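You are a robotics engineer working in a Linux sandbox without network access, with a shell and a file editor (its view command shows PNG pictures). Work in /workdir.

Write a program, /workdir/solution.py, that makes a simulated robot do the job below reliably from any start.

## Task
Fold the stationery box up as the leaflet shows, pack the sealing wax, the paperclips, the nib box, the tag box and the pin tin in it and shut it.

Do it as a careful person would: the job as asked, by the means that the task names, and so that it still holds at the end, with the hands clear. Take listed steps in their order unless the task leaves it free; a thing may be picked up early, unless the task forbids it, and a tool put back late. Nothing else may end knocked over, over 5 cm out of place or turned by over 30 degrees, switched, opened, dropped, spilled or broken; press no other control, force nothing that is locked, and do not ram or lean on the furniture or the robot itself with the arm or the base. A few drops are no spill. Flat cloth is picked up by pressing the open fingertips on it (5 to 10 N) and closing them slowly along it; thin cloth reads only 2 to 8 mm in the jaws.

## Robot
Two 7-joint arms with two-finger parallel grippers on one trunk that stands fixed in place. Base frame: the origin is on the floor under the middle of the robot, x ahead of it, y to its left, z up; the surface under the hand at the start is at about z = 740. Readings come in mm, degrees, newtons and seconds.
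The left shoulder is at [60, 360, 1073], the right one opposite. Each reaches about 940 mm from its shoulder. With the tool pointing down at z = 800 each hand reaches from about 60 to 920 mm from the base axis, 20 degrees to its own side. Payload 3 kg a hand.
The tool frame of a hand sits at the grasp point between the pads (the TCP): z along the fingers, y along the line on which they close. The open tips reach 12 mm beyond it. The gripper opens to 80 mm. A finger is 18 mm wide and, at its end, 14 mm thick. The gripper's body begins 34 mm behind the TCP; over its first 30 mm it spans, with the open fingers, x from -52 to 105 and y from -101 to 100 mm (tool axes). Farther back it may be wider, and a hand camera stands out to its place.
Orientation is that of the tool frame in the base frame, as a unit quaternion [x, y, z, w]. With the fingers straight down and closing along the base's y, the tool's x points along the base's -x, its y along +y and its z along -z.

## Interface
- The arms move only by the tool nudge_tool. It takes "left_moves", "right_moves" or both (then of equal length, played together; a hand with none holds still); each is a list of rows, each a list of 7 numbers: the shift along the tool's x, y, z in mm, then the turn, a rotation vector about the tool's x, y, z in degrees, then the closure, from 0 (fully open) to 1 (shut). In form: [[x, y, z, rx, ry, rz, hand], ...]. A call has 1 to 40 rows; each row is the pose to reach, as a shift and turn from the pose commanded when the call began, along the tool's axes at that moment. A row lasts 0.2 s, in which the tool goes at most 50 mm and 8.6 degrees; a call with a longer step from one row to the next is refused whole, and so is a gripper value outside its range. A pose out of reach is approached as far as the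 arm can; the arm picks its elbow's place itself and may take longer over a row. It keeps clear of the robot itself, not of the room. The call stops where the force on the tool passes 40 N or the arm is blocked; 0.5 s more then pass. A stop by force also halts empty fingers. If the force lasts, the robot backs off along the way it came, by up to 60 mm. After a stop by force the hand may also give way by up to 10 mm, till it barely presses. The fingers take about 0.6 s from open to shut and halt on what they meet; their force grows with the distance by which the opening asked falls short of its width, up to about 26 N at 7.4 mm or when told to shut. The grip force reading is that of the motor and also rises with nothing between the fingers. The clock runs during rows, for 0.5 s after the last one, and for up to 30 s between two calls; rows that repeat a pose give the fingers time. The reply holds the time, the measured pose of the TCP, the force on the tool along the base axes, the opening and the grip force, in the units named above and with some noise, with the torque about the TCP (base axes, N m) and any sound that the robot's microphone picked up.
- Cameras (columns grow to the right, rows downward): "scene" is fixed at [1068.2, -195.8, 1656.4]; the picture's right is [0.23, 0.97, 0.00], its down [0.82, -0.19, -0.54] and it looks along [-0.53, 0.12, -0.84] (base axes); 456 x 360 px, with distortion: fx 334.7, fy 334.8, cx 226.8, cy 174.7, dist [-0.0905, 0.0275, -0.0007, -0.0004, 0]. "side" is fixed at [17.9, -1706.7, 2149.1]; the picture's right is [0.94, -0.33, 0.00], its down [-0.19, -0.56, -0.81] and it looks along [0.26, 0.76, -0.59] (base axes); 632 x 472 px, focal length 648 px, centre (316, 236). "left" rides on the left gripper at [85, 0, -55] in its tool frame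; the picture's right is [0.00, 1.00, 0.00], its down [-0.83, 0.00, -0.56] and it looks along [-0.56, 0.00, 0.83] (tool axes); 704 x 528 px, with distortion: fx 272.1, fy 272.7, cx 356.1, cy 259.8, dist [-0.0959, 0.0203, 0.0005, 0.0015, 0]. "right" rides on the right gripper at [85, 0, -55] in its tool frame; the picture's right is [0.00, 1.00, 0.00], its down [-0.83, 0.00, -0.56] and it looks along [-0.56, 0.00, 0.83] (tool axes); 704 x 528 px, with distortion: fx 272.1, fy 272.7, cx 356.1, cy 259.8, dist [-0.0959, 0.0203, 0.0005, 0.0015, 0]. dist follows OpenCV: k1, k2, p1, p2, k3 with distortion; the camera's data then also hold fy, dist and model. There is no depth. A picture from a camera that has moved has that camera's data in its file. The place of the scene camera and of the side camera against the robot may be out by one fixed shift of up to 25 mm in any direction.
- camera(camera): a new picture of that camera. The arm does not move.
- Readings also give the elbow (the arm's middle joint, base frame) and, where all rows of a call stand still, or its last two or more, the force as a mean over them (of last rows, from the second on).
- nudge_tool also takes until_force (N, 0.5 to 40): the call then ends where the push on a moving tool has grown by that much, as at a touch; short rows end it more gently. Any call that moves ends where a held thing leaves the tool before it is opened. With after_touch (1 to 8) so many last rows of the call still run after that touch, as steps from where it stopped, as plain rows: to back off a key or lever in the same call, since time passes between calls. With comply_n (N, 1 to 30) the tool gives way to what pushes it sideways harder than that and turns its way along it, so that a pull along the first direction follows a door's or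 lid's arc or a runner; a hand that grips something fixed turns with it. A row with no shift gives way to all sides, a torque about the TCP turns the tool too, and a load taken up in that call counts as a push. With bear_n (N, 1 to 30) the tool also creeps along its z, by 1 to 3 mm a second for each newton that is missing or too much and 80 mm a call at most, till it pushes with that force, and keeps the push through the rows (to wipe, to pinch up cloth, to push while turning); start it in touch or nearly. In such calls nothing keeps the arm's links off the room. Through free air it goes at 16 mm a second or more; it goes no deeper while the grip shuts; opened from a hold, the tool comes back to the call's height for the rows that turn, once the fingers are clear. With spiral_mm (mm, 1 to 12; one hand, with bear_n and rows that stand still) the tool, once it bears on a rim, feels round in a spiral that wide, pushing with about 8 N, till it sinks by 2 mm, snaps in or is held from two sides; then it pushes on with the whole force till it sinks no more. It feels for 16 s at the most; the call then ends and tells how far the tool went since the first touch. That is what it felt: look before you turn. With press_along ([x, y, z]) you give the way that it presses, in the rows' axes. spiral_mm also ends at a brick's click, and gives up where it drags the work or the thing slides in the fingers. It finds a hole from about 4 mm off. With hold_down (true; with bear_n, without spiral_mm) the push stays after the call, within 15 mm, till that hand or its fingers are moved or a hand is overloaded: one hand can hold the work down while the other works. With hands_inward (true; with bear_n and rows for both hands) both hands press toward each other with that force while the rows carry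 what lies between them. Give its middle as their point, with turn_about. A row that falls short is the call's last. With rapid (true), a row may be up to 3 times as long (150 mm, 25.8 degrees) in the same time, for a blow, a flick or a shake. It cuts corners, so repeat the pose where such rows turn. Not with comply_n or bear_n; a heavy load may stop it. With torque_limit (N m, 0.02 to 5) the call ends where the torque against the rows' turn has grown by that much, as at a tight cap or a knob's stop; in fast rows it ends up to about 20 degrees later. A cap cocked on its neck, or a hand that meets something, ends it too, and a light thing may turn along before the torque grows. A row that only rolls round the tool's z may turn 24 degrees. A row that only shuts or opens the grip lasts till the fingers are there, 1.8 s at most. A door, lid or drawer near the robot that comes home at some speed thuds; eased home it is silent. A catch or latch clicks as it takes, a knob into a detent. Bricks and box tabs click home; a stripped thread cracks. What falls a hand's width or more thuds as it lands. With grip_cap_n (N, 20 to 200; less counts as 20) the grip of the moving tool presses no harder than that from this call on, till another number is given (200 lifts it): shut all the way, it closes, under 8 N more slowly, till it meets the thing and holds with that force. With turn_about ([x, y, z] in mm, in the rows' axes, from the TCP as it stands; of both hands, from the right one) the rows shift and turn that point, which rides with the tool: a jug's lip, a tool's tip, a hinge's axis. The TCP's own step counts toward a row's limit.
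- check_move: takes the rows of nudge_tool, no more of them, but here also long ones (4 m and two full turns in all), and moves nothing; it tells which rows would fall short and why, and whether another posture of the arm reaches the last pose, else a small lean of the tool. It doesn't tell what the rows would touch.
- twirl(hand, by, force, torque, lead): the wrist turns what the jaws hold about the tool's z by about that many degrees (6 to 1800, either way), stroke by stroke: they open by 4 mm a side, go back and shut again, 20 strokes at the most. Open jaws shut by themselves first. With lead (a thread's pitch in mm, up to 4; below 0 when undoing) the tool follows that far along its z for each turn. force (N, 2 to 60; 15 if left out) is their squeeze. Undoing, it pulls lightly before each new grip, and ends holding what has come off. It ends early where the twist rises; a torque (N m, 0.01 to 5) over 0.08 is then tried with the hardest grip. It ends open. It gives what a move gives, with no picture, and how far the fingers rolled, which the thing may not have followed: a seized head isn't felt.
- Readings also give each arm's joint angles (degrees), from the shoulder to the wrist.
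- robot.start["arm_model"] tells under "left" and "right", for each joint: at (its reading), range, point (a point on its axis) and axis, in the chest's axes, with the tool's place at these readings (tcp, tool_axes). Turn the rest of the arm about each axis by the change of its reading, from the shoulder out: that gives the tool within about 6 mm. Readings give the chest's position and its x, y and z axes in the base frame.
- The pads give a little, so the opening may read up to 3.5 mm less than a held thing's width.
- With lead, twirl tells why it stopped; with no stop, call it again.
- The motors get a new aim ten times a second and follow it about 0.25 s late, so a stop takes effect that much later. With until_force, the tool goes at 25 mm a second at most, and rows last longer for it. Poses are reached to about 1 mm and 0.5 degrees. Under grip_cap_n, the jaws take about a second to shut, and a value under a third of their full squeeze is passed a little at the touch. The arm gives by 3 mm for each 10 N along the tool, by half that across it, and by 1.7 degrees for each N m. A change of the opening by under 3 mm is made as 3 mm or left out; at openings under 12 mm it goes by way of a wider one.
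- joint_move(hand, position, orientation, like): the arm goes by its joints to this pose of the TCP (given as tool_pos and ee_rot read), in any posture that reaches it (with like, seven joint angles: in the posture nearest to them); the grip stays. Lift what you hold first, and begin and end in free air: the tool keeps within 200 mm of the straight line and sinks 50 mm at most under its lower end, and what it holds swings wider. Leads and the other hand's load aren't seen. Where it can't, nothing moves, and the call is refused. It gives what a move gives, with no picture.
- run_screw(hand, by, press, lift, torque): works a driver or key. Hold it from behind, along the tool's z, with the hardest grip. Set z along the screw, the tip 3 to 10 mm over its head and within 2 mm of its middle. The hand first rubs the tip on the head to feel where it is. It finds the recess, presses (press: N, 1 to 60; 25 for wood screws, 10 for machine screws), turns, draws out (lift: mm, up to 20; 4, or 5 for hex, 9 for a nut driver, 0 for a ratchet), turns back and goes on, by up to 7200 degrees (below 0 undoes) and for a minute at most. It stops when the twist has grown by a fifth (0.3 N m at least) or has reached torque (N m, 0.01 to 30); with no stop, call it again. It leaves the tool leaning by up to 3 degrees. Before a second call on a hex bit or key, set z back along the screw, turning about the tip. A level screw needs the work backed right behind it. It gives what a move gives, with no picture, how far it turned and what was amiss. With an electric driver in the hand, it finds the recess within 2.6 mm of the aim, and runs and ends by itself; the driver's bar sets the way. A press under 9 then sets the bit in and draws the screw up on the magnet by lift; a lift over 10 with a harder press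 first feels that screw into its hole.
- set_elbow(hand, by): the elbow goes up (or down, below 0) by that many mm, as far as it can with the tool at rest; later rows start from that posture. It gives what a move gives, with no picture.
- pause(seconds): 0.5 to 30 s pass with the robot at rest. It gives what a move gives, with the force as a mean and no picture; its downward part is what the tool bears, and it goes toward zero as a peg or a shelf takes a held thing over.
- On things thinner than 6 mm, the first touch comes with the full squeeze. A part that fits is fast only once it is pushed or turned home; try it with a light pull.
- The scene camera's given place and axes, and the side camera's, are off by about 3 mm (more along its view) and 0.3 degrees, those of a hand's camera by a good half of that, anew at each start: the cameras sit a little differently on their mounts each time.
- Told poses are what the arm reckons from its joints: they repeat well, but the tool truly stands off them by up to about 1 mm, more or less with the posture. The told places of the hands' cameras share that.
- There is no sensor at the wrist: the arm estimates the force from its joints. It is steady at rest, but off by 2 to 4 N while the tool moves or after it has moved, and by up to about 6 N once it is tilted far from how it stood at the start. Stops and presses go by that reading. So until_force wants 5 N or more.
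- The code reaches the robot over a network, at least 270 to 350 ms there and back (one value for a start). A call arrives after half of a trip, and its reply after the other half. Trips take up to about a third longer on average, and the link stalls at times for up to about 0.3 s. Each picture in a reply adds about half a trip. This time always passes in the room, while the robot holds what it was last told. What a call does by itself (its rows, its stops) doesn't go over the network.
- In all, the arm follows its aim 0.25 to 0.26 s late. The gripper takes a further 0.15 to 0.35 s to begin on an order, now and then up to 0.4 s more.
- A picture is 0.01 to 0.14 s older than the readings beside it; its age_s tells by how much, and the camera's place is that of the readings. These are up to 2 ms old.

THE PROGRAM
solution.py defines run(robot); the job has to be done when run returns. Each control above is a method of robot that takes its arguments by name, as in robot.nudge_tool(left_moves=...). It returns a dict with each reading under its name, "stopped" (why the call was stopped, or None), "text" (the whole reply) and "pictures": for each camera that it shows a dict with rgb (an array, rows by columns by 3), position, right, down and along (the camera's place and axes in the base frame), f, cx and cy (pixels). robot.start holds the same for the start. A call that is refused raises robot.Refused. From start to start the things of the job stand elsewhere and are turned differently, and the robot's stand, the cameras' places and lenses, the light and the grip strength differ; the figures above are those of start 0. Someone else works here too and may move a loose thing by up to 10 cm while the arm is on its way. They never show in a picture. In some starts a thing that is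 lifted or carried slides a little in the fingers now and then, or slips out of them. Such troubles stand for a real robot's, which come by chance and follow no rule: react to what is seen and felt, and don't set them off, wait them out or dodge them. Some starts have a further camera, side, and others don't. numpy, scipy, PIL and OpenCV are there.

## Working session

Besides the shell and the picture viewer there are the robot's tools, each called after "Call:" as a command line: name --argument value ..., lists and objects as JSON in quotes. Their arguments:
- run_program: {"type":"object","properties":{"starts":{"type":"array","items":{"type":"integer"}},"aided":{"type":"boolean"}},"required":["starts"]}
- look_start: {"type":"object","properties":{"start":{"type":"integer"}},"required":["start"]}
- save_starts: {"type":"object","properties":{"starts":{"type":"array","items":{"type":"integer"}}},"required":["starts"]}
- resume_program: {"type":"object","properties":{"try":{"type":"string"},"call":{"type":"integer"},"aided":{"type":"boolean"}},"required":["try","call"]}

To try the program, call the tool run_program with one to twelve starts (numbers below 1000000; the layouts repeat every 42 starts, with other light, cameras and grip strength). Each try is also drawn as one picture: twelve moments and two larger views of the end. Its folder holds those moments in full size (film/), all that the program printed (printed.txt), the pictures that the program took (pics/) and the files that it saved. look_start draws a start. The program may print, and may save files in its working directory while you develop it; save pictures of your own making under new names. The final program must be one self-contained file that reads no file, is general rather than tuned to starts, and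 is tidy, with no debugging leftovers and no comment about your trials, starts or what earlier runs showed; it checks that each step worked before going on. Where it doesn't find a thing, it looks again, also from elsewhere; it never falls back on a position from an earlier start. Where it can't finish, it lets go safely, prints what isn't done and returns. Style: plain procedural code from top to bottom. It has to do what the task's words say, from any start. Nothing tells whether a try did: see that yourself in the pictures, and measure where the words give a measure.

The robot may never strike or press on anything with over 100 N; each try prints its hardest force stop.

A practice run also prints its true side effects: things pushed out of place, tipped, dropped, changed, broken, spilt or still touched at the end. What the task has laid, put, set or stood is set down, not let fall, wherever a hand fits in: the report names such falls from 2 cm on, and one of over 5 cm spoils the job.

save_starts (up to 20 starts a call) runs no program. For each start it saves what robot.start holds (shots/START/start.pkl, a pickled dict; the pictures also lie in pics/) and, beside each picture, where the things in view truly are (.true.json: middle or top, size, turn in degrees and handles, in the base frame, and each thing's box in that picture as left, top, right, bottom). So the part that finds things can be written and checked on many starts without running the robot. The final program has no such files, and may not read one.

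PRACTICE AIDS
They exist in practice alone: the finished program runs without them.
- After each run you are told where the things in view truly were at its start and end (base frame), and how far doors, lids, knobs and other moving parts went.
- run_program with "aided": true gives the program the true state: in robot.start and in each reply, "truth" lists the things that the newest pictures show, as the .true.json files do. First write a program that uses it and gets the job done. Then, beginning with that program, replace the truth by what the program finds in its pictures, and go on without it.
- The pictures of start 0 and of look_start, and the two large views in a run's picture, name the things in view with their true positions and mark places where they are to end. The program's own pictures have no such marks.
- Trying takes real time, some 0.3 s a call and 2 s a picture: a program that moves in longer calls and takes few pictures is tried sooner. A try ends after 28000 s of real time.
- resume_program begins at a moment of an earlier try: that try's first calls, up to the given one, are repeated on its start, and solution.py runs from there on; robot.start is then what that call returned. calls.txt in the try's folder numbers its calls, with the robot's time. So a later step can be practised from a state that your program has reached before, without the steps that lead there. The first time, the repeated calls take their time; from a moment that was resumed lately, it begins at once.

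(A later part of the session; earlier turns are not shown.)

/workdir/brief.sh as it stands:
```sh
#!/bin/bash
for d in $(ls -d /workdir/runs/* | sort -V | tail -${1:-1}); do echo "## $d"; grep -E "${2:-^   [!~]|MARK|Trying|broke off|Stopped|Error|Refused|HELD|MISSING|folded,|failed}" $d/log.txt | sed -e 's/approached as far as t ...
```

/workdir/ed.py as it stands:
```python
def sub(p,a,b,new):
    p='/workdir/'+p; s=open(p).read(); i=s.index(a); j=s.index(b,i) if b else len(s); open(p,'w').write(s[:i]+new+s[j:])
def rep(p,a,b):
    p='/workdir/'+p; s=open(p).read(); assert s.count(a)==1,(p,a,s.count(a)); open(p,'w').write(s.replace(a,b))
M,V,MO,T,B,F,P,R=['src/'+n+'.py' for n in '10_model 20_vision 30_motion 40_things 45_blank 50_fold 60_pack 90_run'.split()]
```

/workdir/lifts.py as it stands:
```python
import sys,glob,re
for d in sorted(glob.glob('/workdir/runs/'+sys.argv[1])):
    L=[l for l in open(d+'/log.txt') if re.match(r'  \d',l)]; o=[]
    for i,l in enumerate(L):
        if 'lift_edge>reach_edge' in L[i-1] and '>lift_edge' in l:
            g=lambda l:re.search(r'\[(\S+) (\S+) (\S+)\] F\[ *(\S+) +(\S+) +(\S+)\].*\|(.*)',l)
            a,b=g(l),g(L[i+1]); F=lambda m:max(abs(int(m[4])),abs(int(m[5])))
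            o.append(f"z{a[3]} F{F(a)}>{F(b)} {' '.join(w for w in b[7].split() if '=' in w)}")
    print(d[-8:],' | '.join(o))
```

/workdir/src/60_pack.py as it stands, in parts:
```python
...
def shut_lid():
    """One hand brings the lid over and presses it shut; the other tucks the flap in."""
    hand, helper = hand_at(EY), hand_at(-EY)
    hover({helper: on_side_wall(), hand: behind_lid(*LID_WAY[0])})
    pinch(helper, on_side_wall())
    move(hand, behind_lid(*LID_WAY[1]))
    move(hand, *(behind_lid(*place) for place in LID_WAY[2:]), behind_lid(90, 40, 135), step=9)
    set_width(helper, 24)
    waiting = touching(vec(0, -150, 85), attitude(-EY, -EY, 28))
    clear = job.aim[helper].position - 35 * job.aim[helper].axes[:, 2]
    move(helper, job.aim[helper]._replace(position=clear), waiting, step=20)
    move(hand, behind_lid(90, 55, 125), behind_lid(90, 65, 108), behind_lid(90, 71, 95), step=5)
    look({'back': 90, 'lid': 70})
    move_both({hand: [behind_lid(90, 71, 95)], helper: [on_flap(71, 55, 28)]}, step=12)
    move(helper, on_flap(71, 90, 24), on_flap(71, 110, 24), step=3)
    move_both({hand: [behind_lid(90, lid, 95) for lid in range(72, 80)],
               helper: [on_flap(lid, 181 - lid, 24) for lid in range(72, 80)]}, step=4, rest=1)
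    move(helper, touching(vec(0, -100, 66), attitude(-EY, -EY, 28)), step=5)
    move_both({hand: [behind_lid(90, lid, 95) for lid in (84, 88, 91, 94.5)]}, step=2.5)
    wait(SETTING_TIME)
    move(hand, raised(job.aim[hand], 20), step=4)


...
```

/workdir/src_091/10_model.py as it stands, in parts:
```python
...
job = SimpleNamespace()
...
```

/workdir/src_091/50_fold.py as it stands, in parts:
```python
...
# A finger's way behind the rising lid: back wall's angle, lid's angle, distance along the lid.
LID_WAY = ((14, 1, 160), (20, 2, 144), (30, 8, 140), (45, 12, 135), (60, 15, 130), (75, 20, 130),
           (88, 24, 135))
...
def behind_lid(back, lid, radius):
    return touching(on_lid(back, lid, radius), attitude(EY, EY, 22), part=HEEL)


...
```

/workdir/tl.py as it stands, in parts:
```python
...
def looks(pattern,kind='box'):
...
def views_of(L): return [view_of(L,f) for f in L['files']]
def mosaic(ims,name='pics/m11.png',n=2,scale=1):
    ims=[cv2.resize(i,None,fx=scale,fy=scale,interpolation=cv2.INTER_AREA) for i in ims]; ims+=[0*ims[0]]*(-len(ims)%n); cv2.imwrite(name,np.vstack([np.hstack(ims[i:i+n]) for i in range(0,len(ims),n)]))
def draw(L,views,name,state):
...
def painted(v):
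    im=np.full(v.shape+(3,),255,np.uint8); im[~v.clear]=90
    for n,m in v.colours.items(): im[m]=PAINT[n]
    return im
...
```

```bash
cd /workdir; python3 lifts.py '093*'; ./brief.sh 4 '^   ! .*(leant|limit|left the|click|blocked)|DROP|^DO|^SEEN|broke off|Stopped|Error|MISSING|failed|folded,' | cut -c1-110
```

```text
_start10 z6.4 F12>9 side+=36 | z6.2 F11>2 side-=7 | z4.8 F14>8 front=2 roll=43 inner=15 | z5.3 F2>2  | z5.2 F12>10 wing+=35 | z5.6 F11>4 wing-=29 | z4.3 F12>11 flap=36
3_start2 z5.2 F9>9 side-=34 | z5.7 F12>6 side+=30 | z4.4 F14>4 roll=47 inner=15 | z5.0 F13>11 wing-=34 | z5.7 F10>7 lid=2 wing+=21 | z4.2 F16>13 flap=35
_start22 z6.3 F13>7 side+=36 | z6.9 F10>7 side-=32 | z4.6 F16>8 roll=46 inner=15 | z6.5 F15>11 wing+=36 | z6.6 F6>1  | z4.6 F12>11 flap=34
_start38 z5.7 F12>6 side-=37 | z5.4 F10>8 side+=32 | z4.1 F15>5 roll=47 inner=15 | z6.6 F14>9 wing-=38 | z5.5 F8>6 wing+=26 | z4.3 F14>12 flap=36
## /workdir/runs/093_start2
DO 10 put_aside right sealing wax [-115.6 432.8 9.0]
SEEN 29 sealing wax [-171.7 600.6 9.0] yaw157 tilt0 err[0.2 -0.1 0.0 0.0] 0.8s
DO 29 put_aside right paperclips [-235.4 311.6 10.0]
SEEN 48 paperclips [-348.6 370.4 10.0] yaw43 tilt0 err[-0.3 0.2 0.0 0.0] 0.7s
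   ! 223 ['heard: click, click']
DO 273 put_aside right paperclips [-142.3 343.7 10.0]
SEEN 292 paperclips [-153.0 353.4 10.0] yaw13 tilt0 err[-0.5 0.1 0.0 0.0] 0.9s
   ! 364 ['stopped in row 5 (right hand): the force on the tool passed its limit at 44 N (the readings are fro
A step broke off: stopped in row 5 (right hand): the force on the tool passed its limit at 44 N (the readings 
Stopped, because the back panel does not stay folded. Not done: folding the box, packing it, shutting it.

## /workdir/runs/093_start10
DO 10 put_aside right paperclips [149.9 -309.3 10.0]
SEEN 29 paperclips [159.2 -343.6 10.0] yaw115 tilt0 err[1.7 -1.1 0.0 0.0] 0.7s
DO 29 put_aside right pin tin [10.4 -245.7 10.0]
SEEN 48 pin tin [-34.5 -376.0 10.0] yaw36 tilt0 err[0.3 -1.4 0.0 0.0] 1.2s
   ! 179 ['stopped in row 20 (left hand): the force on the tool passed its limit at 40 N (the readings are fro
A step broke off: stopped in row 20 (left hand): the force on the tool passed its limit at 40 N (the readings 
   ! 226 ['stopped in row 1 (right hand): the held thing left the tool
   ! 232 ['heard: click, click']
DO 331 pack left tag box [146.8 507.6 9.0]
   ~ DROP at [45.0 -25.0 84.0]
A step broke off: a thing has slipped from the fingers.
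SEEN 347 tag box [43.3 -20.9 11.8] yaw91 tilt0 err[1.4 0.5 -0.2 0.0] 1.1s
DO 347 pack right tag box [43.3 -20.9 11.8]
   ! 357 ['stopped in row 9 (right hand): the held thing left the tool
A step broke off: stopped in row 9 (right hand): the held thing left the tool
SEEN 364 tag box [46.1 -24.4 11.8] yaw90 tilt0 err[1.0 -0.5 -0.2 0.0] 1.1s
DO 364 pack right tag box [46.1 -24.4 11.8]
SEEN 383 tag box [46.2 -25.3 11.8] yaw90 tilt0 err[1.3 -1.5 -0.2 0.0] 1.2s
DO 383 pack right pin tin [-96.2 -263.8 10.0]
   ~ DROP at [43.0 -82.7 86.0]
A step broke off: a thing has slipped from the fingers.
SEEN 398 pin tin [47.5 -146.5 10.0] yaw23 tilt0 err[0.9 -1.4 0.0 0.0] 1.6s
DO 398 pack right pin tin [47.5 -146.5 10.0]
SEEN 417 pin tin [43.1 39.7 12.8] yaw172 tilt0 err[1.0 -1.0 -0.2 0.0] 1.3s
DO 417 pack right sealing wax [77.7 -402.0 9.0]
   ~ DROP at [-37.0 -87.0 85.8]
A step broke off: a thing has slipped from the fingers.
SEEN 432 sealing wax [-37.4 -144.3 9.0] yaw179 tilt0 err[-0.4 -0.9 0.0 0.0] 1.1s
DO 432 pack right sealing wax [-37.4 -144.3 9.0]
SEEN 451 sealing wax [-37.5 -0.6 11.8] yaw0 tilt0 err[-0.1 -0.2 -0.2 0.0] 0.9s
DO 451 pack left nib box [-52.2 496.1 9.0]
   ~ DROP at [-36.0 64.4 155.4]
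A step broke off: a thing has slipped from the fingers.
SEEN 467 nib box [-56.8 23.5 36.6] yaw87 tilt81 err[-11.6 -20.3 15.6 -8.9] 0.9s
DO 467 shove right nib box [-56.8 23.5 36.6]
SEEN 478 nib box [-52.3 39.9 33.3] yaw56 tilt84 err[-6.4 -4.2 12.3 -6.0] 0.9s
DO 478 shove right nib box [-52.3 39.9 33.3]
SEEN 489 nib box [-52.1 38.5 33.5] yaw79 tilt79 err[-6.3 -7.0 12.5 -11.4] 0.9s
DO 489 shove right nib box [-52.1 38.5 33.5]
SEEN 500 nib box [-52.8 38.7 33.0] yaw77 tilt82 err[-6.5 -6.1 12.0 -8.2] 0.9s
DO 500 shove right nib box [-52.8 38.7 33.0]
SEEN 511 nib box [-55.1 58.9 21.2] yaw18 tilt89 err[0.8 -1.0 0.2 -0.8] 0.9s
DO 511 shove right nib box [-55.1 58.9 21.2]
SEEN 522 nib box [-53.3 55.2 21.1] yaw18 tilt88 err[-0.1 -0.8 0.1 -2.0] 0.9s
DO 522 shove right nib box [-53.3 55.2 21.1]
SEEN 533 nib box [-23.0 38.9 21.1] yaw18 tilt90 err[0.9 -1.9 0.1 -0.1] 0.9s
DO 533 shove right nib box [-23.0 38.9 21.1]
SEEN 544 nib box [-30.3 45.9 21.3] yaw18 tilt87 err[0.8 -2.0 0.3 -3.4] 0.8s
DO 544 put_aside right nib box [-30.3 45.9 21.3]
SEEN 563 nib box [-102.9 -261.9 19.3] yaw17 tilt86 err[0.2 0.0 1.3 -4.1] 0.8s
DO 563 shove right nib box [-102.9 -261.9 19.3]
SEEN 574 nib box [-92.0 -294.8 18.9] yaw17 tilt87 err[0.1 -0.5 0.9 -3.4] 0.8s
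DO 574 shove right nib box [-92.0 -294.8 18.9]
SEEN 585 nib box [-79.8 -327.6 18.9] yaw17 tilt87 err[0.4 0.1 0.9 -3.4] 0.9s
DO 585 shove right nib box [-79.8 -327.6 18.9]
   ! 588 ['stopped in row 9 (right hand): the force on the tool passed its limit at 40 N (the readings are fro
A step broke off: stopped in row 9 (right hand): the force on the tool passed its limit at 40 N (the readings 
SEEN 595 nib box [-79.9 -327.6 18.7] yaw17 tilt87 err[0.3 0.1 0.7 -2.9] 0.8s
DO 595 shove right nib box [-79.9 -327.6 18.7]
SEEN 606 nib box [-68.3 -360.6 18.5] yaw18 tilt88 err[-0.2 -0.6 0.5 -2.0] 0.8s
DO 606 shove right nib box [-68.3 -360.6 18.5]
   ! 609 ['stopped in row 9 (right hand): the force on the tool passed its limit at 40 N (the readings are fro
A step broke off: stopped in row 9 (right hand): the force on the tool passed its limit at 40 N (the readings 
SEEN 616 nib box [-67.8 -360.0 18.4] yaw17 tilt87 err[0.4 0.0 0.4 -2.9] 0.8s
DO 616 shove right nib box [-67.8 -360.0 18.4]
   ! 619 ['stopped in row 10 (right hand): the force on the tool passed its limit at 40 N (the readings are fr
A step broke off: stopped in row 10 (right hand): the force on the tool passed its limit at 40 N (the readings
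SEEN 626 nib box [-68.0 -359.8 18.7] yaw17 tilt88 err[-0.8 0.2 0.7 -2.0] 0.9s
DO 626 shove right nib box [-68.0 -359.8 18.7]
SEEN 637 nib box [-57.0 -393.1 18.3] yaw17 tilt88 err[-0.8 -0.7 0.3 -2.0] 0.8s
DO 637 shove right nib box [-57.0 -393.1 18.3]
   ! 641 ['stopped in row 3 (right hand): the force on the tool passed its limit at 71 N (the readings are fro
A step broke off: stopped in row 3 (right hand): the force on the tool passed its limit at 71 N (the readings 
SEEN 648 nib box [-56.9 -392.7 18.4] yaw17 tilt87 err[0.4 -0.3 0.4 -2.9] 0.9s
Stopped, because the nib box is not in its place in the box. Not done: packing it, shutting it.

## /workdir/runs/093_start22
DO 10 put_aside left tag box [-139.0 343.6 9.0]
SEEN 29 tag box [-145.5 362.6 9.0] yaw161 tilt0 err[-0.3 0.5 0.0 0.0] 0.8s
DO 29 put_aside right sealing wax [-87.4 -243.8 9.0]
SEEN 48 sealing wax [-49.9 -426.0 9.0] yaw160 tilt0 err[-0.5 0.6 0.0 0.0] 0.8s
DO 48 put_aside left nib box [-186.3 214.1 9.0]
SEEN 67 nib box [-40.8 379.2 9.0] yaw62 tilt0 err[-0.4 0.5 0.0 0.0] 0.8s
DO 118 put_aside right pin tin [-68.9 -277.9 10.0]
SEEN 137 pin tin [-92.4 -279.2 10.0] yaw30 tilt0 err[-1.2 0.8 0.0 0.0] 1.6s
   ! 264 ['heard: click, click']
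DO 363 pack left tag box [-56.4 415.9 9.0]
   ~ DROP at [33.8 175.3 208.0]
A step broke off: a thing has slipped from the fingers.
SEEN 379 tag box [19.7 356.5 9.0] yaw52 tilt0 err[-10.2 11.6 0.0 0.0] 0.8s
DO 379 pack left tag box [19.7 356.5 9.0]
A step broke off: the tag box has moved.
SEEN 387 tag box [30.4 347.2 9.0] yaw86 tilt0 err[-0.7 1.1 0.0 0.0] 1.1s
DO 387 pack left tag box [30.4 347.2 9.0]
SEEN 406 tag box [44.4 -26.3 11.8] yaw90 tilt0 err[-0.7 -0.6 -0.2 0.0] 1.0s
DO 406 pack right pin tin [-93.4 -282.1 10.0]
   ~ DROP at [43.0 36.4 84.1]
A step broke off: a thing has slipped from the fingers.
SEEN 421 pin tin [40.6 60.7 12.8] yaw8 tilt0 err[-0.8 1.6 -0.2 0.0] 1.7s
DO 421 pack right pin tin [40.6 60.7 12.8]
SEEN 440 pin tin [41.9 38.0 12.8] yaw17 tilt0 err[-1.1 1.2 -0.2 0.0] 1.8s
DO 440 pack right sealing wax [-33.8 -380.5 9.0]
   ~ DROP at [-37.0 -87.0 85.9]
A step broke off: a thing has slipped from the fingers.
THINGS 455 pin tin MISSING 0.1s
SEEN 455 sealing wax [-41.5 -143.8 9.0] yaw1 tilt0 err[-2.2 -0.5 0.0 0.0] 1.2s
DO 455 pack right sealing wax [-41.5 -143.8 9.0]
THINGS 474 pin tin MISSING 0.1s
SEEN 474 sealing wax [-38.8 0.9 11.8] yaw1 tilt0 err[-1.3 1.7 -0.2 0.0] 1.0s
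DO 474 pack left nib box [51.0 421.7 9.0]
   ~ DROP at [-36.0 -30.9 91.9]
A step broke off: a thing has slipped from the fingers.
THINGS 490 pin tin MISSING 0.3s
SEEN 490 nib box [-36.1 -3.5 26.2] yaw180 tilt70 err[0.1 -2.4 -3.8 70.0] 1.1s
DO 490 put_aside right nib box [-36.1 -3.5 26.2]
SEEN 509 nib box [-92.8 -268.6 9.0] yaw0 tilt0 err[-0.9 0.8 0.0 0.0] 0.9s
DO 509 pack right nib box [-92.8 -268.6 9.0]
THINGS 528 pin tin MISSING 0.3s
SEEN 528 nib box [-36.5 -43.5 11.8] yaw179 tilt0 err[-1.2 1.4 -0.2 0.0] 1.0s
DO 528 pack right paperclips [119.7 -336.1 10.0]
   ~ DROP at [-34.0 43.4 84.0]
A step broke off: a thing has slipped from the fingers.
THINGS 544 pin tin MISSING 0.4s
SEEN 544 paperclips [-36.3 50.7 12.8] yaw166 tilt0 err[-1.0 2.0 -0.2 0.0] 1.0s
DO 544 shove right paperclips [-36.3 50.7 12.8]
THINGS 555 paperclips [-2.4 46.4 12.8] yaw166 tilt0 err[0.3 0.7 -0.2 0.0]; pin tin MISSING 0.5s
SEEN 555 paperclips [-2.3 45.8 15.6] yaw166 tilt7 err[0.3 0.1 2.6 7.1] 0.9s
DO 555 shove right paperclips [-2.3 45.8 15.6]
THINGS 566 sealing wax [-37.1 0.1 11.8] yaw1 tilt0 err[-0.7 1.3 -0.2 0.0]; paperclips [-3.9 46.1 12.8] yaw165 
SEEN 566 paperclips [-3.9 46.1 12.8] yaw165 tilt0 err[-0.5 0.2 -0.2 0.0] 0.8s
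DO 566 shove right pin tin [71.5 32.7 12.8]
SEEN 577 pin tin [29.7 60.7 12.8] yaw41 tilt0 err[-1.2 1.2 -0.2 0.0] 1.3s
DO 577 shove right pin tin [29.7 60.7 12.8]
SEEN 588 pin tin [56.8 38.8 12.8] yaw10 tilt0 err[-1.3 0.5 -0.2 0.0] 1.3s
DO 588 pack right pin tin [56.8 38.8 12.8]
A step broke off: there is no room for the fingers beside the pin tin.
SEEN 598 pin tin [56.8 38.2 12.8] yaw2 tilt0 err[-1.2 0.2 -0.2 0.0] 1.6s
DO 598 pack right pin tin [56.8 38.2 12.8]
A step broke off: the pin tin does not go down into its place.
THINGS 619 pin tin MISSING 0.4s
SEEN 619 pin tin MISSING 0.0s
DO 624 shove right pin tin [42.2 42.0 12.8]
SEEN 635 pin tin [201.3 386.3 24.0] yaw62 tilt61 err[163.1 323.8 11.0 60.6] 1.4s
DO 635 pack right paperclips [-22.3 53.7 12.8]
SEEN 654 paperclips [-34.8 45.0 12.8] yaw179 tilt0 err[-0.5 0.7 -0.2 0.0] 1.0s
DO 654 put_aside left pin tin [200.9 386.9 24.0]
A step broke off: the pin tin has moved.
SEEN 662 pin tin [73.4 51.1 12.8] yaw36 tilt0 err[-0.3 4.0 -0.2 0.0] 1.5s
DO 662 pack right pin tin [73.4 51.1 12.8]
SEEN 681 pin tin [245.6 384.8 23.0] yaw23 tilt48 err[195.5 326.7 10.0 48.4] 1.5s
DO 681 put_aside left pin tin [245.6 384.8 23.0]
A step broke off: the pin tin has moved.
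THINGS 689 pin tin MISSING 0.0s
SEEN 689 pin tin MISSING 0.0s
DO 693 put_aside left pin tin [254.1 397.0 10.0]
A step broke off: the pin tin has moved.
SEEN 701 pin tin [266.1 427.1 23.8] yaw137 tilt57 err[218.4 366.5 10.8 57.3] 1.3s
DO 701 put_aside left pin tin [266.1 427.1 23.8]
A step broke off: the pin tin has moved.
SEEN 711 pin tin [266.5 429.8 23.9] yaw57 tilt57 err[219.0 369.2 10.9 56.8] 1.4s
Stopped, because the pin tin is not in its place in the box. Not done: packing it, shutting it.

## /workdir/runs/093_start38
DO 10 put_aside right pin tin [-36.0 621.0 10.0]
SEEN 29 pin tin [-40.9 664.3 10.0] yaw38 tilt0 err[-0.4 -1.0 0.0 0.0] 1.1s
DO 29 put_aside right paperclips [26.7 397.2 10.0]
SEEN 48 paperclips [-130.7 653.5 10.0] yaw107 tilt0 err[-0.1 -0.3 0.0 0.0] 0.9s
DO 48 put_aside right sealing wax [-125.4 365.4 9.0]
SEEN 67 sealing wax [-288.8 487.5 9.0] yaw32 tilt0 err[-1.0 -1.1 0.0 0.0] 0.8s
   ! 240 ['stopped in row 1 (left hand): the held thing left the tool
   ! 246 ['heard: click, click']
DO 345 pack left tag box [105.3 -492.8 9.0]
   ~ DROP at [-45.0 -5.8 84.6]
A step broke off: a thing has slipped from the fingers.
SEEN 360 tag box [-43.1 -141.4 9.0] yaw91 tilt0 err[-1.1 0.6 0.0 0.0] 1.1s
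DO 360 pack left tag box [-43.1 -141.4 9.0]
SEEN 379 tag box [-44.3 28.6 11.8] yaw91 tilt0 err[-1.3 -0.8 -0.2 0.0] 1.1s
DO 379 pack right pin tin [45.5 413.6 10.0]
   ~ DROP at [-43.0 -33.3 87.2]
A step broke off: a thing has slipped from the fingers.
SEEN 395 pin tin [-37.7 -53.1 24.9] yaw175 tilt89 err[0.6 -1.1 -1.1 33.2] 1.5s
DO 395 put_aside left pin tin [-37.7 -53.1 24.9]
SEEN 414 pin tin [-90.4 -256.0 23.8] yaw170 tilt89 err[0.2 0.2 -1.2 1.6] 1.8s
DO 414 shove left pin tin [-90.4 -256.0 23.8]
SEEN 425 pin tin [-91.3 -285.2 23.5] yaw18 tilt88 err[1.0 -0.7 -1.5 0.9] 1.4s
DO 425 shove left pin tin [-91.3 -285.2 23.5]
SEEN 436 pin tin [-89.0 -315.1 23.5] yaw24 tilt88 err[0.6 -0.7 -1.5 1.8] 1.6s
DO 436 shove left pin tin [-89.0 -315.1 23.5]
SEEN 447 pin tin [-91.3 -312.2 24.1] yaw16 tilt87 err[0.7 1.3 -0.9 1.0] 1.7s
DO 447 shove left pin tin [-91.3 -312.2 24.1]
SEEN 458 pin tin [-95.5 -301.5 24.4] yaw14 tilt88 err[0.6 0.5 -0.6 0.0] 1.6s
DO 458 shove left pin tin [-95.5 -301.5 24.4]
SEEN 469 pin tin [-102.0 -284.0 23.5] yaw7 tilt90 err[0.7 -0.2 -1.5 1.9] 1.6s
DO 469 shove left pin tin [-102.0 -284.0 23.5]
SEEN 480 pin tin [-112.8 -254.8 25.0] yaw0 tilt89 err[0.6 -0.7 0.0 0.6] 1.6s
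DO 480 shove left pin tin [-112.8 -254.8 25.0]
SEEN 491 pin tin [-112.2 -284.3 24.1] yaw168 tilt88 err[0.9 -1.2 -0.9 0.2] 1.7s
DO 491 shove left pin tin [-112.2 -284.3 24.1]
SEEN 502 pin tin [-117.8 -271.1 23.5] yaw16 tilt89 err[0.1 0.5 -1.5 0.8] 1.7s
DO 502 shove left pin tin [-117.8 -271.1 23.5]
SEEN 513 pin tin [-125.2 -253.9 25.0] yaw4 tilt89 err[1.0 -0.9 0.0 1.4] 1.6s
DO 513 shove left pin tin [-125.2 -253.9 25.0]
SEEN 524 pin tin [-123.0 -283.2 23.5] yaw9 tilt88 err[0.7 -0.6 -1.5 0.1] 1.6s
DO 524 shove left pin tin [-123.0 -283.2 23.5]
SEEN 535 pin tin [-132.8 -258.7 24.1] yaw4 tilt89 err[-0.3 -0.4 -0.9 0.9] 1.6s
DO 535 shove left pin tin [-132.8 -258.7 24.1]
SEEN 546 pin tin [-136.5 -254.9 24.1] yaw17 tilt84 err[0.3 1.7 -0.9 -3.9] 1.7s
DO 546 shove left pin tin [-136.5 -254.9 24.1]
SEEN 557 pin tin [-145.7 -228.1 23.5] yaw156 tilt88 err[0.7 -1.3 -1.5 0.0] 1.5s
DO 557 shove left pin tin [-145.7 -228.1 23.5]
SEEN 568 pin tin [-145.9 -256.4 25.0] yaw19 tilt88 err[1.7 -2.1 0.0 -0.2] 1.5s
DO 568 shove left pin tin [-145.9 -256.4 25.0]
SEEN 579 pin tin [-144.6 -285.6 24.1] yaw3 tilt89 err[0.3 -0.8 -0.9 0.6] 1.5s
DO 579 shove left pin tin [-144.6 -285.6 24.1]
SEEN 590 pin tin [-143.7 -315.6 23.5] yaw40 tilt88 err[0.3 -0.8 -1.5 -0.5] 1.7s
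DO 590 shove left pin tin [-143.7 -315.6 23.5]
SEEN 601 pin tin [-142.0 -345.0 23.5] yaw16 tilt88 err[0.4 -0.4 -1.5 0.5] 1.5s
DO 601 shove left pin tin [-142.0 -345.0 23.5]
SEEN 612 pin tin [-139.8 -376.4 25.0] yaw12 tilt88 err[0.1 1.1 0.0 1.4] 1.4s
DO 612 shove left pin tin [-139.8 -376.4 25.0]
SEEN 623 pin tin [-141.5 -360.3 23.5] yaw3 tilt90 err[0.4 -0.1 -1.5 1.8] 1.6s
DO 623 shove left pin tin [-141.5 -360.3 23.5]
SEEN 634 pin tin [-141.0 -389.4 23.5] yaw23 tilt87 err[0.7 -0.9 -1.5 -0.6] 1.6s
Stopped, because the pin tin is not in its place in the box. Not done: packing it, shutting it.
```

```bash
cd /workdir; awk '/^MARK 3[3-5][0-9]/{p=1} p{print}' runs/093_start2/log.txt | grep -v 'go_home' | cut -c1-175 | head -75
```

```text
MARK 340 802s fold [-4 18  2] [7 8 0]
  341 808s raise_back_wall>hover |l [96.0 -46.5 89.5] F[ 0  0 -2] w23 |r [0.5 304.7 140.6] F[-1  1  0] | 
LOOK 343 565.7 81.9 -179.6 ERR -0.0 0.2 -0.1 0.5s
  344 811s raise_back_wall>pinch |l [95.9 -45.6 67.6] F[ 0 -1 -2] w23 | 
  345 813s raise_back_wall>pinch |l [96.6 -46.1 32.2] F[-1  1 -3] w23 | 
  346 816s pinch>set_width |l [96.5 -46.1 32.4] F[-1  1 -3] w3 g23 | 
  347 818s attempt>raise_back_wall |r [0.2 304.6 19.1] F[-2  1  0] | 
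  348 827s attempt>raise_back_wall |r [0.2 78.5 174.2] F[-2  2  1] | lid=75
  349 829s attempt>raise_back_wall |r [0.4 42.5 172.1] F[-2  2  1] | lid=78 flap=82
  350 835s attempt>raise_back_wall |r [0.3 269.1 67.2] F[-1  0  1] | lid=10 flap=100
  351 837s raise_back_wall>set_width |l [96.5 -46.0 32.6] F[ 0  1 -3] w24 g0 | 565.4 86.1 -179.5 tilt=3 flap=94
LOOK 355 565.1 87.5 -179.8 back=7 lid=15 ERR -0.4 0.8 0.2 lid=-4 0.6s
MARK 355 843s fold [-11  26   2] [7 8 1]
  356 849s raise_back_wall>hover |l [95.9 -46.0 90.1] F[ 0  0 -4] w26 |r [0.5 304.4 118.0] F[-2  0  0] | 
LOOK 358 565.5 86.8 -179.7 ERR -0.2 0.0 -0.2 0.5s
  359 852s raise_back_wall>pinch |l [97.1 -45.9 67.3] F[ 1  0 -2] w26 | 
  360 854s raise_back_wall>pinch |l [97.1 -45.9 32.5] F[ 2  2 -1] w26 | 
  361 857s pinch>set_width |l [96.7 -46.1 32.7] F[ 2  2 -2] w3 g24 | 
  362 859s raise_back_wall>lift_lid |r [91.1 237.3 88.2] F[-2  2  1] w32 | 564.8 86.7 179.8 lid=40
  363 861s lift_lid>pinch |r [88.9 241.8 56.4] F[-2 16 13] w32 | 565.8 91.2 -179.4 tilt=1 flap=116
  364 863s lift_lid>pinch |r [84.7 249.5 37.3] F[-3  5  2] w32 | 566.3 99.7 -179.0 lid=30 flap=112
   ! 364 ['stopped in row 5 (right hand): the force on the tool passed its limit at 44 N (the readings are from after the stop); the commanded pose is now the measured one']
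  365 865s pinch>wait |l [96.0 -56.0 35.7] F[ 0 -5  1] w3 |r [84.9 250.0 37.6] F[-3  7  3] w32 | 
A step broke off: stopped in row 5 (right hand): the force on the tool passed its limit at 44 N (the readings are from after the stop); the commanded pose is now the measured 
  366 866s let_go>set_width |l [95.1 -55.3 34.8] F[-1  1  0] w10 g0 | 569.1 118.4 179.8 lid=25 flap=91
  367 868s release>let_go |l [95.5 -55.6 64.6] F[ 0  0 -2] w10 | tilt=3 flap=87
LOOK 371 568.0 121.2 -180.4 back=13 lid=13 ERR -0.8 1.0 -0.4 lid=-11 0.8s
MARK 371 874s fold [-19  34   3] [ 1 14  0]
  372 881s raise_back_wall>hover |l [96.1 -45.6 89.2] F[-1  1 -2] w23 |r [0.4 305.7 135.6] F[-2  0  1] | 
LOOK 374 568.3 120.5 -180.2 ERR -0.6 0.4 -0.2 0.5s
  375 885s raise_back_wall>pinch |l [96.6 -46.7 68.6] F[1 0 1] w23 | 
  376 886s raise_back_wall>pinch |l [96.6 -46.6 33.4] F[ 0  0 -1] w23 | 
  377 889s pinch>set_width |l [96.7 -46.4 33.4] F[-1  0 -2] w3 g24 | 567.8 119.7 179.8
  378 892s attempt>raise_back_wall |r [-0.6 304.7 19.6] F[-1  1  0] | 
  379 900s attempt>raise_back_wall |r [0.4 78.1 174.3] F[-2  2  1] | lid=75
  380 903s attempt>raise_back_wall |r [0.3 42.4 172.5] F[-2  2  1] | 568.2 120.3 -179.8 lid=78
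  381 908s attempt>raise_back_wall |r [-0.3 268.8 67.9] F[-1 -1  1] | 568.3 120.2 179.5 lid=10 flap=95
  382 910s raise_back_wall>set_width |l [96.7 -46.4 33.5] F[ 0  0 -2] w24 g0 | 
LOOK 387 567.8 121.7 -180.5 back=14 lid=5 ERR -0.6 1.0 -0.2 lid=-13 0.7s
MARK 387 918s fold [ 3 12  1] [ 3 12  1]
  388 925s raise_back_wall>hover |l [96.5 -44.8 89.9] F[ 0  1 -2] w23 |r [0.5 305.3 126.5] F[-2  1  0] | 
LOOK 390 568.5 121.0 -180.4 ERR 0.1 0.3 -0.1 0.4s
  391 928s raise_back_wall>pinch |l [96.2 -46.2 67.5] F[ 1  2 -2] w23 | 
  392 930s raise_back_wall>pinch |l [97.1 -46.0 32.8] F[ 0  0 -1] w23 | 
  393 932s pinch>set_width |l [97.0 -46.2 32.9] F[ 0  0 -1] w3 g24 | 
  394 934s attempt>raise_back_wall |r [-0.5 305.1 19.3] F[-2 -1  0] | 
  395 943s attempt>raise_back_wall |r [-0.4 78.8 174.0] F[-2  1  1] | 567.8 121.2 -180.0 lid=76
  396 946s attempt>raise_back_wall |r [-0.7 43.2 172.8] F[-1  2  1] | lid=78
  397 951s attempt>raise_back_wall |r [-0.5 268.9 67.8] F[-1  0  1] | lid=9 flap=92
  398 953s raise_back_wall>set_width |l [97.1 -46.3 33.0] F[ 1  0 -1] w24 g0 | 567.7 121.3 179.7 tilt=1
LOOK 402 567.5 122.2 -180.5 back=12 lid=6 ERR -0.2 0.9 -0.2 lid=-11 0.7s
MARK 402 959s fold [ 2 13  1] [8 7 0]
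Stopped, because the back panel does not stay folded. Not done: folding the box, packing it, shutting it.
```

```bash
cd /workdir && awk '/^  166 /{p=1} p{print} /^MARK 21[0-9]/{exit}' runs/093_start10/log.txt | grep -v 'go_home\|square_sides' | cut -c1-175 | head -40
```

```text
  169 389s attempt>raise_front_wall |r [13.2 -191.6 68.8] F[ 0 -2 -1] | 
  170 391s lift_edge>reach_edge |r [14.2 -197.8 12.4] F[-1 -2  0] | 577.2 -71.8 -1.9
  171 393s lift_edge>reach_edge |r [13.0 -198.2 4.6] F[-1 -2  2] | 
  172 395s raise_front_wall>lift_edge |r [13.4 -190.8 4.8] F[  0 -14   5] | 
  173 399s raise_front_wall>lift_edge |r [13.5 -164.7 50.7] F[ 1 -8  3] | front=2 roll=43 inner=15
  174 400s raise_front_wall>lift_edge |r [12.6 -172.2 60.3] F[ 1 -2 -1] | front=-0 roll=17 inner=-0
LOOK 176 577.5 -71.6 -1.3 roll=18 ERR -0.1 -1.2 0.6 roll=1 0.5s
  177 405s attempt>raise_front_wall |r [-0.2 -196.0 8.5] F[1 0 1] | 
  178 414s attempt>raise_front_wall |r [-0.3 -79.7 77.7] F[ 1 -1  4] | 578.6 -69.3 -1.7 fe-=88 fe+=89 front=80 roll=34 inner=7
  179 418s attempt>raise_front_wall |r [0.9 -47.7 41.8] F[0 0 5] | 580.1 -74.6 -1.5 side-=90 fe-=91 fe+=91 front=90 roll=97 inner=20
   ! 179 ['stopped in row 20 (left hand): the force on the tool passed its limit at 40 N (the readings are from after the stop); the commanded pose is now the measured one']
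  180 420s raise_front_wall>wait |l [1.7 51.2 5.0] F[-1 -2  3] w80 |r [0.9 -47.7 41.8] F[0 0 5] | 
A step broke off: stopped in row 20 (left hand): the force on the tool passed its limit at 40 N (the readings are from after the stop); the commanded pose is now the measured 
LOOK 184 580.2 -69.7 -1.8 front=48 roll=49 inner=17 ERR -0.1 0.4 -0.0 front=-2 roll=-3 inner=7 0.7s
MARK 184 426s fold [20 -4  0] [-1 16  2]
  185 432s raise_front_wall>hover |l [0.6 50.2 87.5] F[ 1  0 -2] w80 |r [12.6 -193.5 88.2] F[0 0 1] | 
LOOK 187 580.8 -70.2 -1.4 ERR 0.4 -0.2 0.4 0.2s
  188 436s raise_front_wall>press |l [-0.6 49.6 9.5] F[ 1  1 -1] w80 | 
  189 439s raise_front_wall>press |l [0.4 49.7 5.0] F[-4  2 17] w80 | 
  190 440s raise_front_wall>press |l [0.6 49.7 5.0] F[-6  2 21] w80 | 
  197 460s attempt>raise_front_wall |r [13.0 -192.0 69.3] F[ 0 -4  0] | front=39 roll=41 inner=6
  198 462s lift_edge>reach_edge |r [13.0 -198.1 13.1] F[ 1 -2  0] | 
  199 464s lift_edge>reach_edge |r [13.7 -198.3 5.2] F[ 0 -2  2] | 
  200 466s raise_front_wall>lift_edge |r [14.4 -184.7 5.3] F[ 1 -2  1] | 582.0 -70.8 -1.6
  201 470s raise_front_wall>lift_edge |r [14.4 -161.7 50.2] F[ 0 -2  0] | 
  202 471s raise_front_wall>lift_edge |r [13.7 -172.4 60.3] F[ 2 -1 -1] | 
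LOOK 204 583.6 -72.0 -2.4 roll=12 ERR 1.4 -1.2 -0.8 roll=-30 0.5s
  205 476s attempt>raise_front_wall |r [0.8 -196.4 8.7] F[ 1 -1  0] | 
  206 485s attempt>raise_front_wall |r [0.2 -79.7 76.7] F[ 1 -1  0] | front=68 roll=56 inner=9
  207 489s attempt>raise_front_wall |r [0.1 -48.0 36.8] F[-1  4  7] | side+=90 fe-=90 fe+=90 front=88 roll=97 inner=36
  208 492s raise_front_wall>wait |l [-1.3 50.9 5.0] F[-1  0 20] w80 |r [0.1 -48.1 36.5] F[-1  4  6] | 
  209 495s attempt>raise_front_wall |r [-0.5 -70.2 109.4] F[ 0 -1 -1] | side+=88 fe-=86 front=50 roll=56 inner=18
LOOK 213 581.8 -70.8 -1.7 front=49 roll=56 inner=18 ERR 0.1 -0.0 0.1 front=-1 roll=1 inner=1 0.6s
MARK 213 501s fold [20 -5 -1] [-15  30   3]
```

```bash
cd /workdir && awk '/^  29[3-9] /{p=1} p{print} /^MARK 340/{exit}' runs/093_start2/log.txt | grep -v 'go_home' | cut -c1-175 | head -75; echo; grep -h "lift_lid\|raise_back_wall" runs/093_start38/log.txt | cut -c1-170
```

```text
  293 685s fold_up>hover |l [0.2 154.7 88.3] F[-1 -1  0] w80 |r [-13.2 338.5 88.1] F[-2  2  0] | 
LOOK 295 566.3 73.1 -180.1 ERR 1.9 1.5 -0.5 0.2s
  296 689s fold_up>press |l [0.2 155.3 8.4] F[ 0  1 -2] w80 | 
  297 692s fold_up>press |l [-0.2 155.7 4.9] F[ 5 -1 16] w80 | 
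  298 693s fold_up>press |l [-0.2 155.7 4.9] F[ 7 -2 20] w80 | 
  299 696s lift_edge>reach_edge |r [-13.4 337.9 11.8] F[-2  0  0] | 
  300 697s lift_edge>reach_edge |r [-12.8 338.2 4.3] F[-1  0  0] | 
  301 699s fold_up>lift_edge |r [-13.0 330.7 4.2] F[ 0 16  2] | 
  302 702s fold_up>lift_edge |r [-12.8 322.3 26.6] F[-1 13  2] | flap=35
  303 704s fold_up>lift_edge |r [-13.7 335.0 33.1] F[-1  0  0] | flap=12
LOOK 305 566.3 73.6 -179.5 flap=13 ERR 1.0 0.7 -0.1 flap=1 0.4s
  306 707s fold_up>reach_edge |r [-12.6 337.8 12.1] F[-1  0  1] | 
  307 709s fold_up>reach_edge |r [-13.7 338.4 4.3] F[-1  1  2] | 
  308 711s fold_flap>fold_up |r [-14.3 330.9 4.9] F[-1 12  1] | flap=14
  309 716s fold_flap>fold_up |r [-14.1 270.8 27.1] F[-1  5  2] | flap=136
  310 722s fold_up>wait |l [-0.3 154.8 5.2] F[ 4 -4 19] w80 |r [-14.2 270.8 27.0] F[-1  4  2] | 
  311 725s fold_flap>fold_up |r [-13.9 334.9 33.9] F[-2  0  1] | flap=80
LOOK 315 564.4 73.4 -179.4 flap=78 ERR -0.8 0.6 -0.4 flap=-2 0.5s
MARK 315 731s fold [ 0 15  2] [ 0 15  1]
  316 737s raise_back_wall>hover |l [96.4 -45.8 88.5] F[ 2  0 -4] w23 |r [0.6 304.9 88.5] F[-1 -1  0] | 
LOOK 318 566.0 72.9 -179.4 ERR 0.8 0.1 -0.1 0.2s
  319 740s raise_back_wall>pinch |l [96.8 -46.5 68.1] F[ 0  0 -2] w23 | 
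  320 742s raise_back_wall>pinch |l [97.3 -46.5 33.2] F[ 0  0 -3] w23 | 
  321 744s pinch>set_width |l [96.9 -46.7 33.6] F[ 0  0 -3] w3 g26 | side+=90
  322 746s raise_back_wall>lift_lid |r [91.8 237.3 88.6] F[-2  0 -1] w32 | 
  323 748s lift_lid>pinch |r [92.2 237.0 50.6] F[-2  0 -1] w32 | 
  324 750s lift_lid>pinch |r [92.4 237.4 15.8] F[-2  0  0] w32 | 
  325 754s pinch>set_width |r [92.6 237.3 15.9] F[-2  1  0] w3 g23 | wing+=90
  326 759s raise_back_wall>lift_lid |r [92.1 160.7 129.2] F[ 0  5 -1] w3 | 565.8 74.2 -179.4 be+=87 lid=6
  327 764s lift_lid>wait |l [96.9 -47.8 33.4] F[ 2 -3 -2] w3 |r [92.2 160.2 129.4] F[ 0  4 -1] w3 | 
  328 766s raise_back_wall>lift_lid |r [92.8 203.7 92.6] F[-1 -3  0] w3 | 565.2 72.3 -179.2 be+=84 lid=10
  329 768s lift_lid>set_width |r [92.9 204.8 92.6] F[-1  0 -1] w32 g0 | lid=1
  330 773s raise_back_wall>lift_lid |r [0.8 304.5 178.9] F[-2  0  0] | 
  331 775s attempt>raise_back_wall |r [-0.1 304.4 19.5] F[-1 -1  0] | 
  332 784s attempt>raise_back_wall |r [0.3 78.3 174.8] F[-2  2  0] | lid=69
  333 786s attempt>raise_back_wall |r [0.7 42.9 173.2] F[-3  3  1] | 565.7 74.8 -178.9 lid=71
  334 792s attempt>raise_back_wall |r [-0.3 270.9 68.4] F[-3  5  4] | lid=24 flap=109
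  335 794s raise_back_wall>set_width |l [97.5 -46.6 33.0] F[ 1  2 -3] w24 g0 | 565.7 81.8 -179.5 lid=26 flap=80
LOOK 340 564.6 82.7 -179.6 back=15 lid=15 ERR -1.6 0.9 -0.6 lid=-12 0.7s
MARK 340 802s fold [-4 18  2] [7 8 0]

  321 704s raise_back_wall>hover |l [96.3 -46.4 90.2] F[ 1  1 -1] w24 |r [-0.4 304.9 88.9] F[-1  1  0] | 
  324 707s raise_back_wall>pinch |l [96.4 -46.0 68.0] F[ 1  1 -1] w24 | 
  325 709s raise_back_wall>pinch |l [96.4 -46.6 32.5] F[ 2  1 -1] w24 | 
  327 713s raise_back_wall>lift_lid |r [92.8 237.1 88.6] F[ 0  1 -1] w32 | 
  328 715s lift_lid>pinch |r [92.5 237.5 51.2] F[-1  0 -1] w32 | 
  329 717s lift_lid>pinch |r [93.4 237.2 16.2] F[-1  1 -1] w32 | 
  331 725s raise_back_wall>lift_lid |r [92.5 161.5 129.1] F[-1  6 -2] w3 | 542.2 71.8 178.1 be+=87 lid=2
  332 729s lift_lid>wait |l [96.3 -47.9 32.6] F[ 2 -2  0] w3 |r [92.6 161.0 129.3] F[-1  5 -1] w3 | 
  333 732s raise_back_wall>lift_lid |r [92.4 203.4 93.3] F[-1 -3  0] w3 | 541.7 68.3 177.8 be+=84 lid=12
  334 734s lift_lid>set_width |r [92.8 205.1 93.3] F[-1  0 -1] w32 g0 | 542.3 70.2 178.2 lid=1
  335 738s raise_back_wall>lift_lid |r [0.1 305.5 179.3] F[-1 -1 -1] | 
  336 740s attempt>raise_back_wall |r [0.7 304.3 19.4] F[0 1 0] | 
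  337 749s attempt>raise_back_wall |r [0.9 78.0 174.5] F[-1  2  1] | lid=15
  338 751s attempt>raise_back_wall |r [1.1 42.7 172.6] F[0 3 0] | lid=20
  339 757s attempt>raise_back_wall |r [0.3 268.8 67.3] F[-1  0  0] | be+=86 lid=6
  340 759s raise_back_wall>set_width |l [96.3 -46.0 32.8] F[0 2 0] w24 g0 | 
```

```bash
cd /workdir && python3 - <<'E'
from ed import *
rep(F,"LID_WAY = ((14, 1, 160), (20, 2, 144), (30, 8, 140)","LID_WAY = ((11, 1, 144), (20, 2, 142), (30, 8, 139)")
rep(P,"hand: behind_lid(*LID_WAY[0])})","hand: behind_lid(14, 1, 160)})")
E
awk '/^DO 347/{p=1} p{print} /^SEEN 383/{exit}' runs/093_start10/log.txt | grep -v 'look_down\|^LOOK\|^MARK\|^THINGS' | sed 's/|l [^|]*|r/|r/' | cut -c1-130; echo; awk '/^DO 474/{p=1} p{print} /^SEEN 528/{exit}' runs/093_start22/log.txt | grep  '^   [=~!]\|carry\|lower\|set_width' | sed 's/|l [^|]*|r/|r/' | cut -c1-130; grep -n "nib box" runs/093_start22/log.txt | grep '[=~] ' | tail -3
```

```text
DO 347 pack right tag box [43.3 -20.9 11.8]
  348 828s pick>come_over |r [42.9 -20.9 208.2] F[ 0 -1  1] w80 | 
  350 832s pack>pick |r [43.3 -19.7 62.3] F[ 1 -3  1] w44 | 
  352 834s pack>pick |r [43.0 -21.1 46.6] F[ 0 -1  1] w44 | 
  353 836s pick>lower |r [43.1 -21.3 11.8] F[ 0 -1  0] w44 | 
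  354 838s pick>lower |r [43.0 -21.2 7.0] F[-1 -1  1] w44 | 
  355 840s pick>set_width |r [43.2 -21.2 7.1] F[ 0 -1  2] w37 g23 | 
   = 355 tag box held [0.2 0.3 7.1 0.0]
  356 842s pack>carry |r [44.6 -24.7 71.9] F[ 1 -1  1] w37 | 
  357 844s pack>lower |r [45.8 -25.1 34.0] F[ 1 -1  0] w22 | 
   = 357 tag box free [629.0 -96.0 12.0 0.0]
   ! 357 ['stopped in row 9 (right hand): the held thing left the tool; the commanded pose is now the measured one']
  358 846s lower>wait |r [45.8 -25.2 34.0] F[ 1 -1  0] | 
A step broke off: stopped in row 9 (right hand): the held thing left the tool; the commanded pose is now the measured one.
SEEN 364 tag box [46.1 -24.4 11.8] yaw90 tilt0 err[1.0 -0.5 -0.2 0.0] 1.1s
DO 364 pack right tag box [46.1 -24.4 11.8]
  365 865s pick>come_over |r [45.7 -24.5 207.6] F[ 0 -2  1] w80 | 
  367 867s pack>pick |r [45.8 -22.8 62.2] F[ 2 -2  1] w46 | 
  369 870s pack>pick |r [45.9 -24.5 46.9] F[0 0 1] w46 | 
  370 872s pick>lower |r [45.4 -24.2 11.8] F[ 1 -2  0] w46 | 
  371 874s pick>lower |r [45.4 -24.7 6.7] F[ 0 -2  0] w46 | 
  372 876s pick>set_width |r [45.5 -24.7 6.9] F[ 0 -3  0] w37 g23 | 
   = 372 tag box held [-0.8 0.4 6.9 0.0]
  373 878s pack>carry |r [44.6 -25.1 71.7] F[ 0 -1  1] w37 | 
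  374 881s pack>lower |r [45.6 -25.1 12.0] F[ 1 -1  1] w37 | 
  375 882s pack>lower |r [45.5 -25.2 7.1] F[ 0 -1  1] w37 | 
  376 884s let_go>set_width |r [45.5 -25.2 7.0] F[ 0 -1  1] w44 g0 | 
   = 376 tag box free [629.0 -96.0 12.0 0.0]
  377 886s pack>let_go |r [45.5 -25.4 36.9] F[ 0 -3  0] w44 | 
SEEN 383 tag box [46.2 -25.3 11.8] yaw90 tilt0 err[1.3 -1.5 -0.2 0.0] 1.2s

  480 1098s pick>lower |l [51.2 422.5 9.2] F[2 0 2] w69 | 
  481 1099s pick>lower |l [51.4 422.2 4.2] F[2 1 2] w69 | 
  482 1102s pick>set_width |l [51.4 422.0 4.3] F[2 1 1] w54 g22 | 
   = 482 nib box held [-0.3 -0.5 7.3 0.0]
   ~ DROP at [-36.0 -30.9 91.9]
  483 1113s pack>carry |r [-54.4 -397.8 253.2] F[ 0 -2  1] w80 | 
   = 483 nib box free [605.0 -67.0 30.0 0.0]
   ! 483 ['heard: thud']
  484 1114s pack>carry |r [-54.4 -397.8 253.2] F[ 0 -2  1] w80 | 
  496 1141s pick>lower |r [-32.7 -2.7 26.0] F[ 1 -2  2] w70 | 
  497 1143s pick>lower |r [-32.6 -2.7 21.8] F[ 1 -2  3] w70 | 
  498 1145s pick>set_width |r [-32.8 -2.6 21.7] F[ 1 -2  4] w54 g22 | 
   = 498 sealing wax held [-3.4 4.8 21.7 0.0]
   = 498 nib box held [-2.7 0.7 3.7 0.0]
  499 1150s put_aside>carry |r [-88.9 -272.7 59.3] F[ 1 -1  0] w54 | 
   = 499 sealing wax free [604.0 -65.0 12.0 0.0]
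  500 1154s put_aside>lower |r [-91.4 -272.5 9.0] F[0 0 0] w54 | 
  501 1155s put_aside>lower |r [-91.1 -271.8 4.1] F[0 0 2] w54 | 
  502 1157s let_go>set_width |r [-91.1 -271.8 4.2] F[0 0 2] w61 g0 | 
   = 502 nib box free [519.0 -327.0 9.0 0.0]
  515 1184s pick>lower |r [-91.9 -268.7 9.7] F[ 1 -3  3] w69 | 
  516 1185s pick>lower |r [-92.1 -268.5 4.9] F[ 1 -2  3] w69 | 
  517 1188s pick>set_width |r [-92.6 -268.8 4.9] F[ 2 -2  4] w54 g21 | 
   = 517 nib box held [-0.3 0.3 7.9 0.0]
  518 1192s pack>carry |r [-35.5 -43.6 72.4] F[ 2 -2  2] w54 | 
  519 1196s pack>lower |r [-35.8 -43.0 11.7] F[ 1 -1  2] w54 | 
  520 1197s pack>lower |r [-35.8 -42.8 8.0] F[ 1 -1  3] w54 | 
  521 1199s let_go>set_width |r [-35.9 -43.1 7.3] F[ 0 -1  2] w61 g0 | 
   = 521 nib box free [601.0 -109.0 12.0 0.0]
679:   ~ 629 nib box free [575.0 -97.0 12.0 0.0] was [572.0 -100.0 12.0 0.0]
732:   ~ 671 nib box free [550.0 -107.0 31.0 16.0] was [575.0 -97.0 12.0 0.0]
737:   ~ 672 nib box free [543.0 -108.0 13.0 2.0] was [550.0 -107.0 31.0 16.0]
```

```bash
cd /workdir && cat > tw.py <<'E'
"""tw.py pattern call : whole views of a things look"""
from tl import *
for L in looks(sys.argv[1],'things'):
    if L['n']==int(sys.argv[2]) and L.get('tumbled'):
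        job.box=L['box']; vs=views_of(L); mosaic(draw(L,vs,'box',job.box)+[painted(v) for v in vs],n=3,scale=.75)
E
python3 tw.py 093_start22 474
```

```text
Traceback (most recent call last):
  File "/workdir/tw.py", line 5, in <module>
    job.box=L['box']; vs=views_of(L); mosaic(draw(L,vs,'box',job.box)+[painted(v) for v in vs],n=3,scale=.75)
                                                                       ~~~~~~~^^^
  File "/workdir/tl.py", line 45, in painted
    for n,m in v.colours.items(): im[m]=PAINT[n]
                                        ~~~~~^^^
KeyError: 'bare'
```

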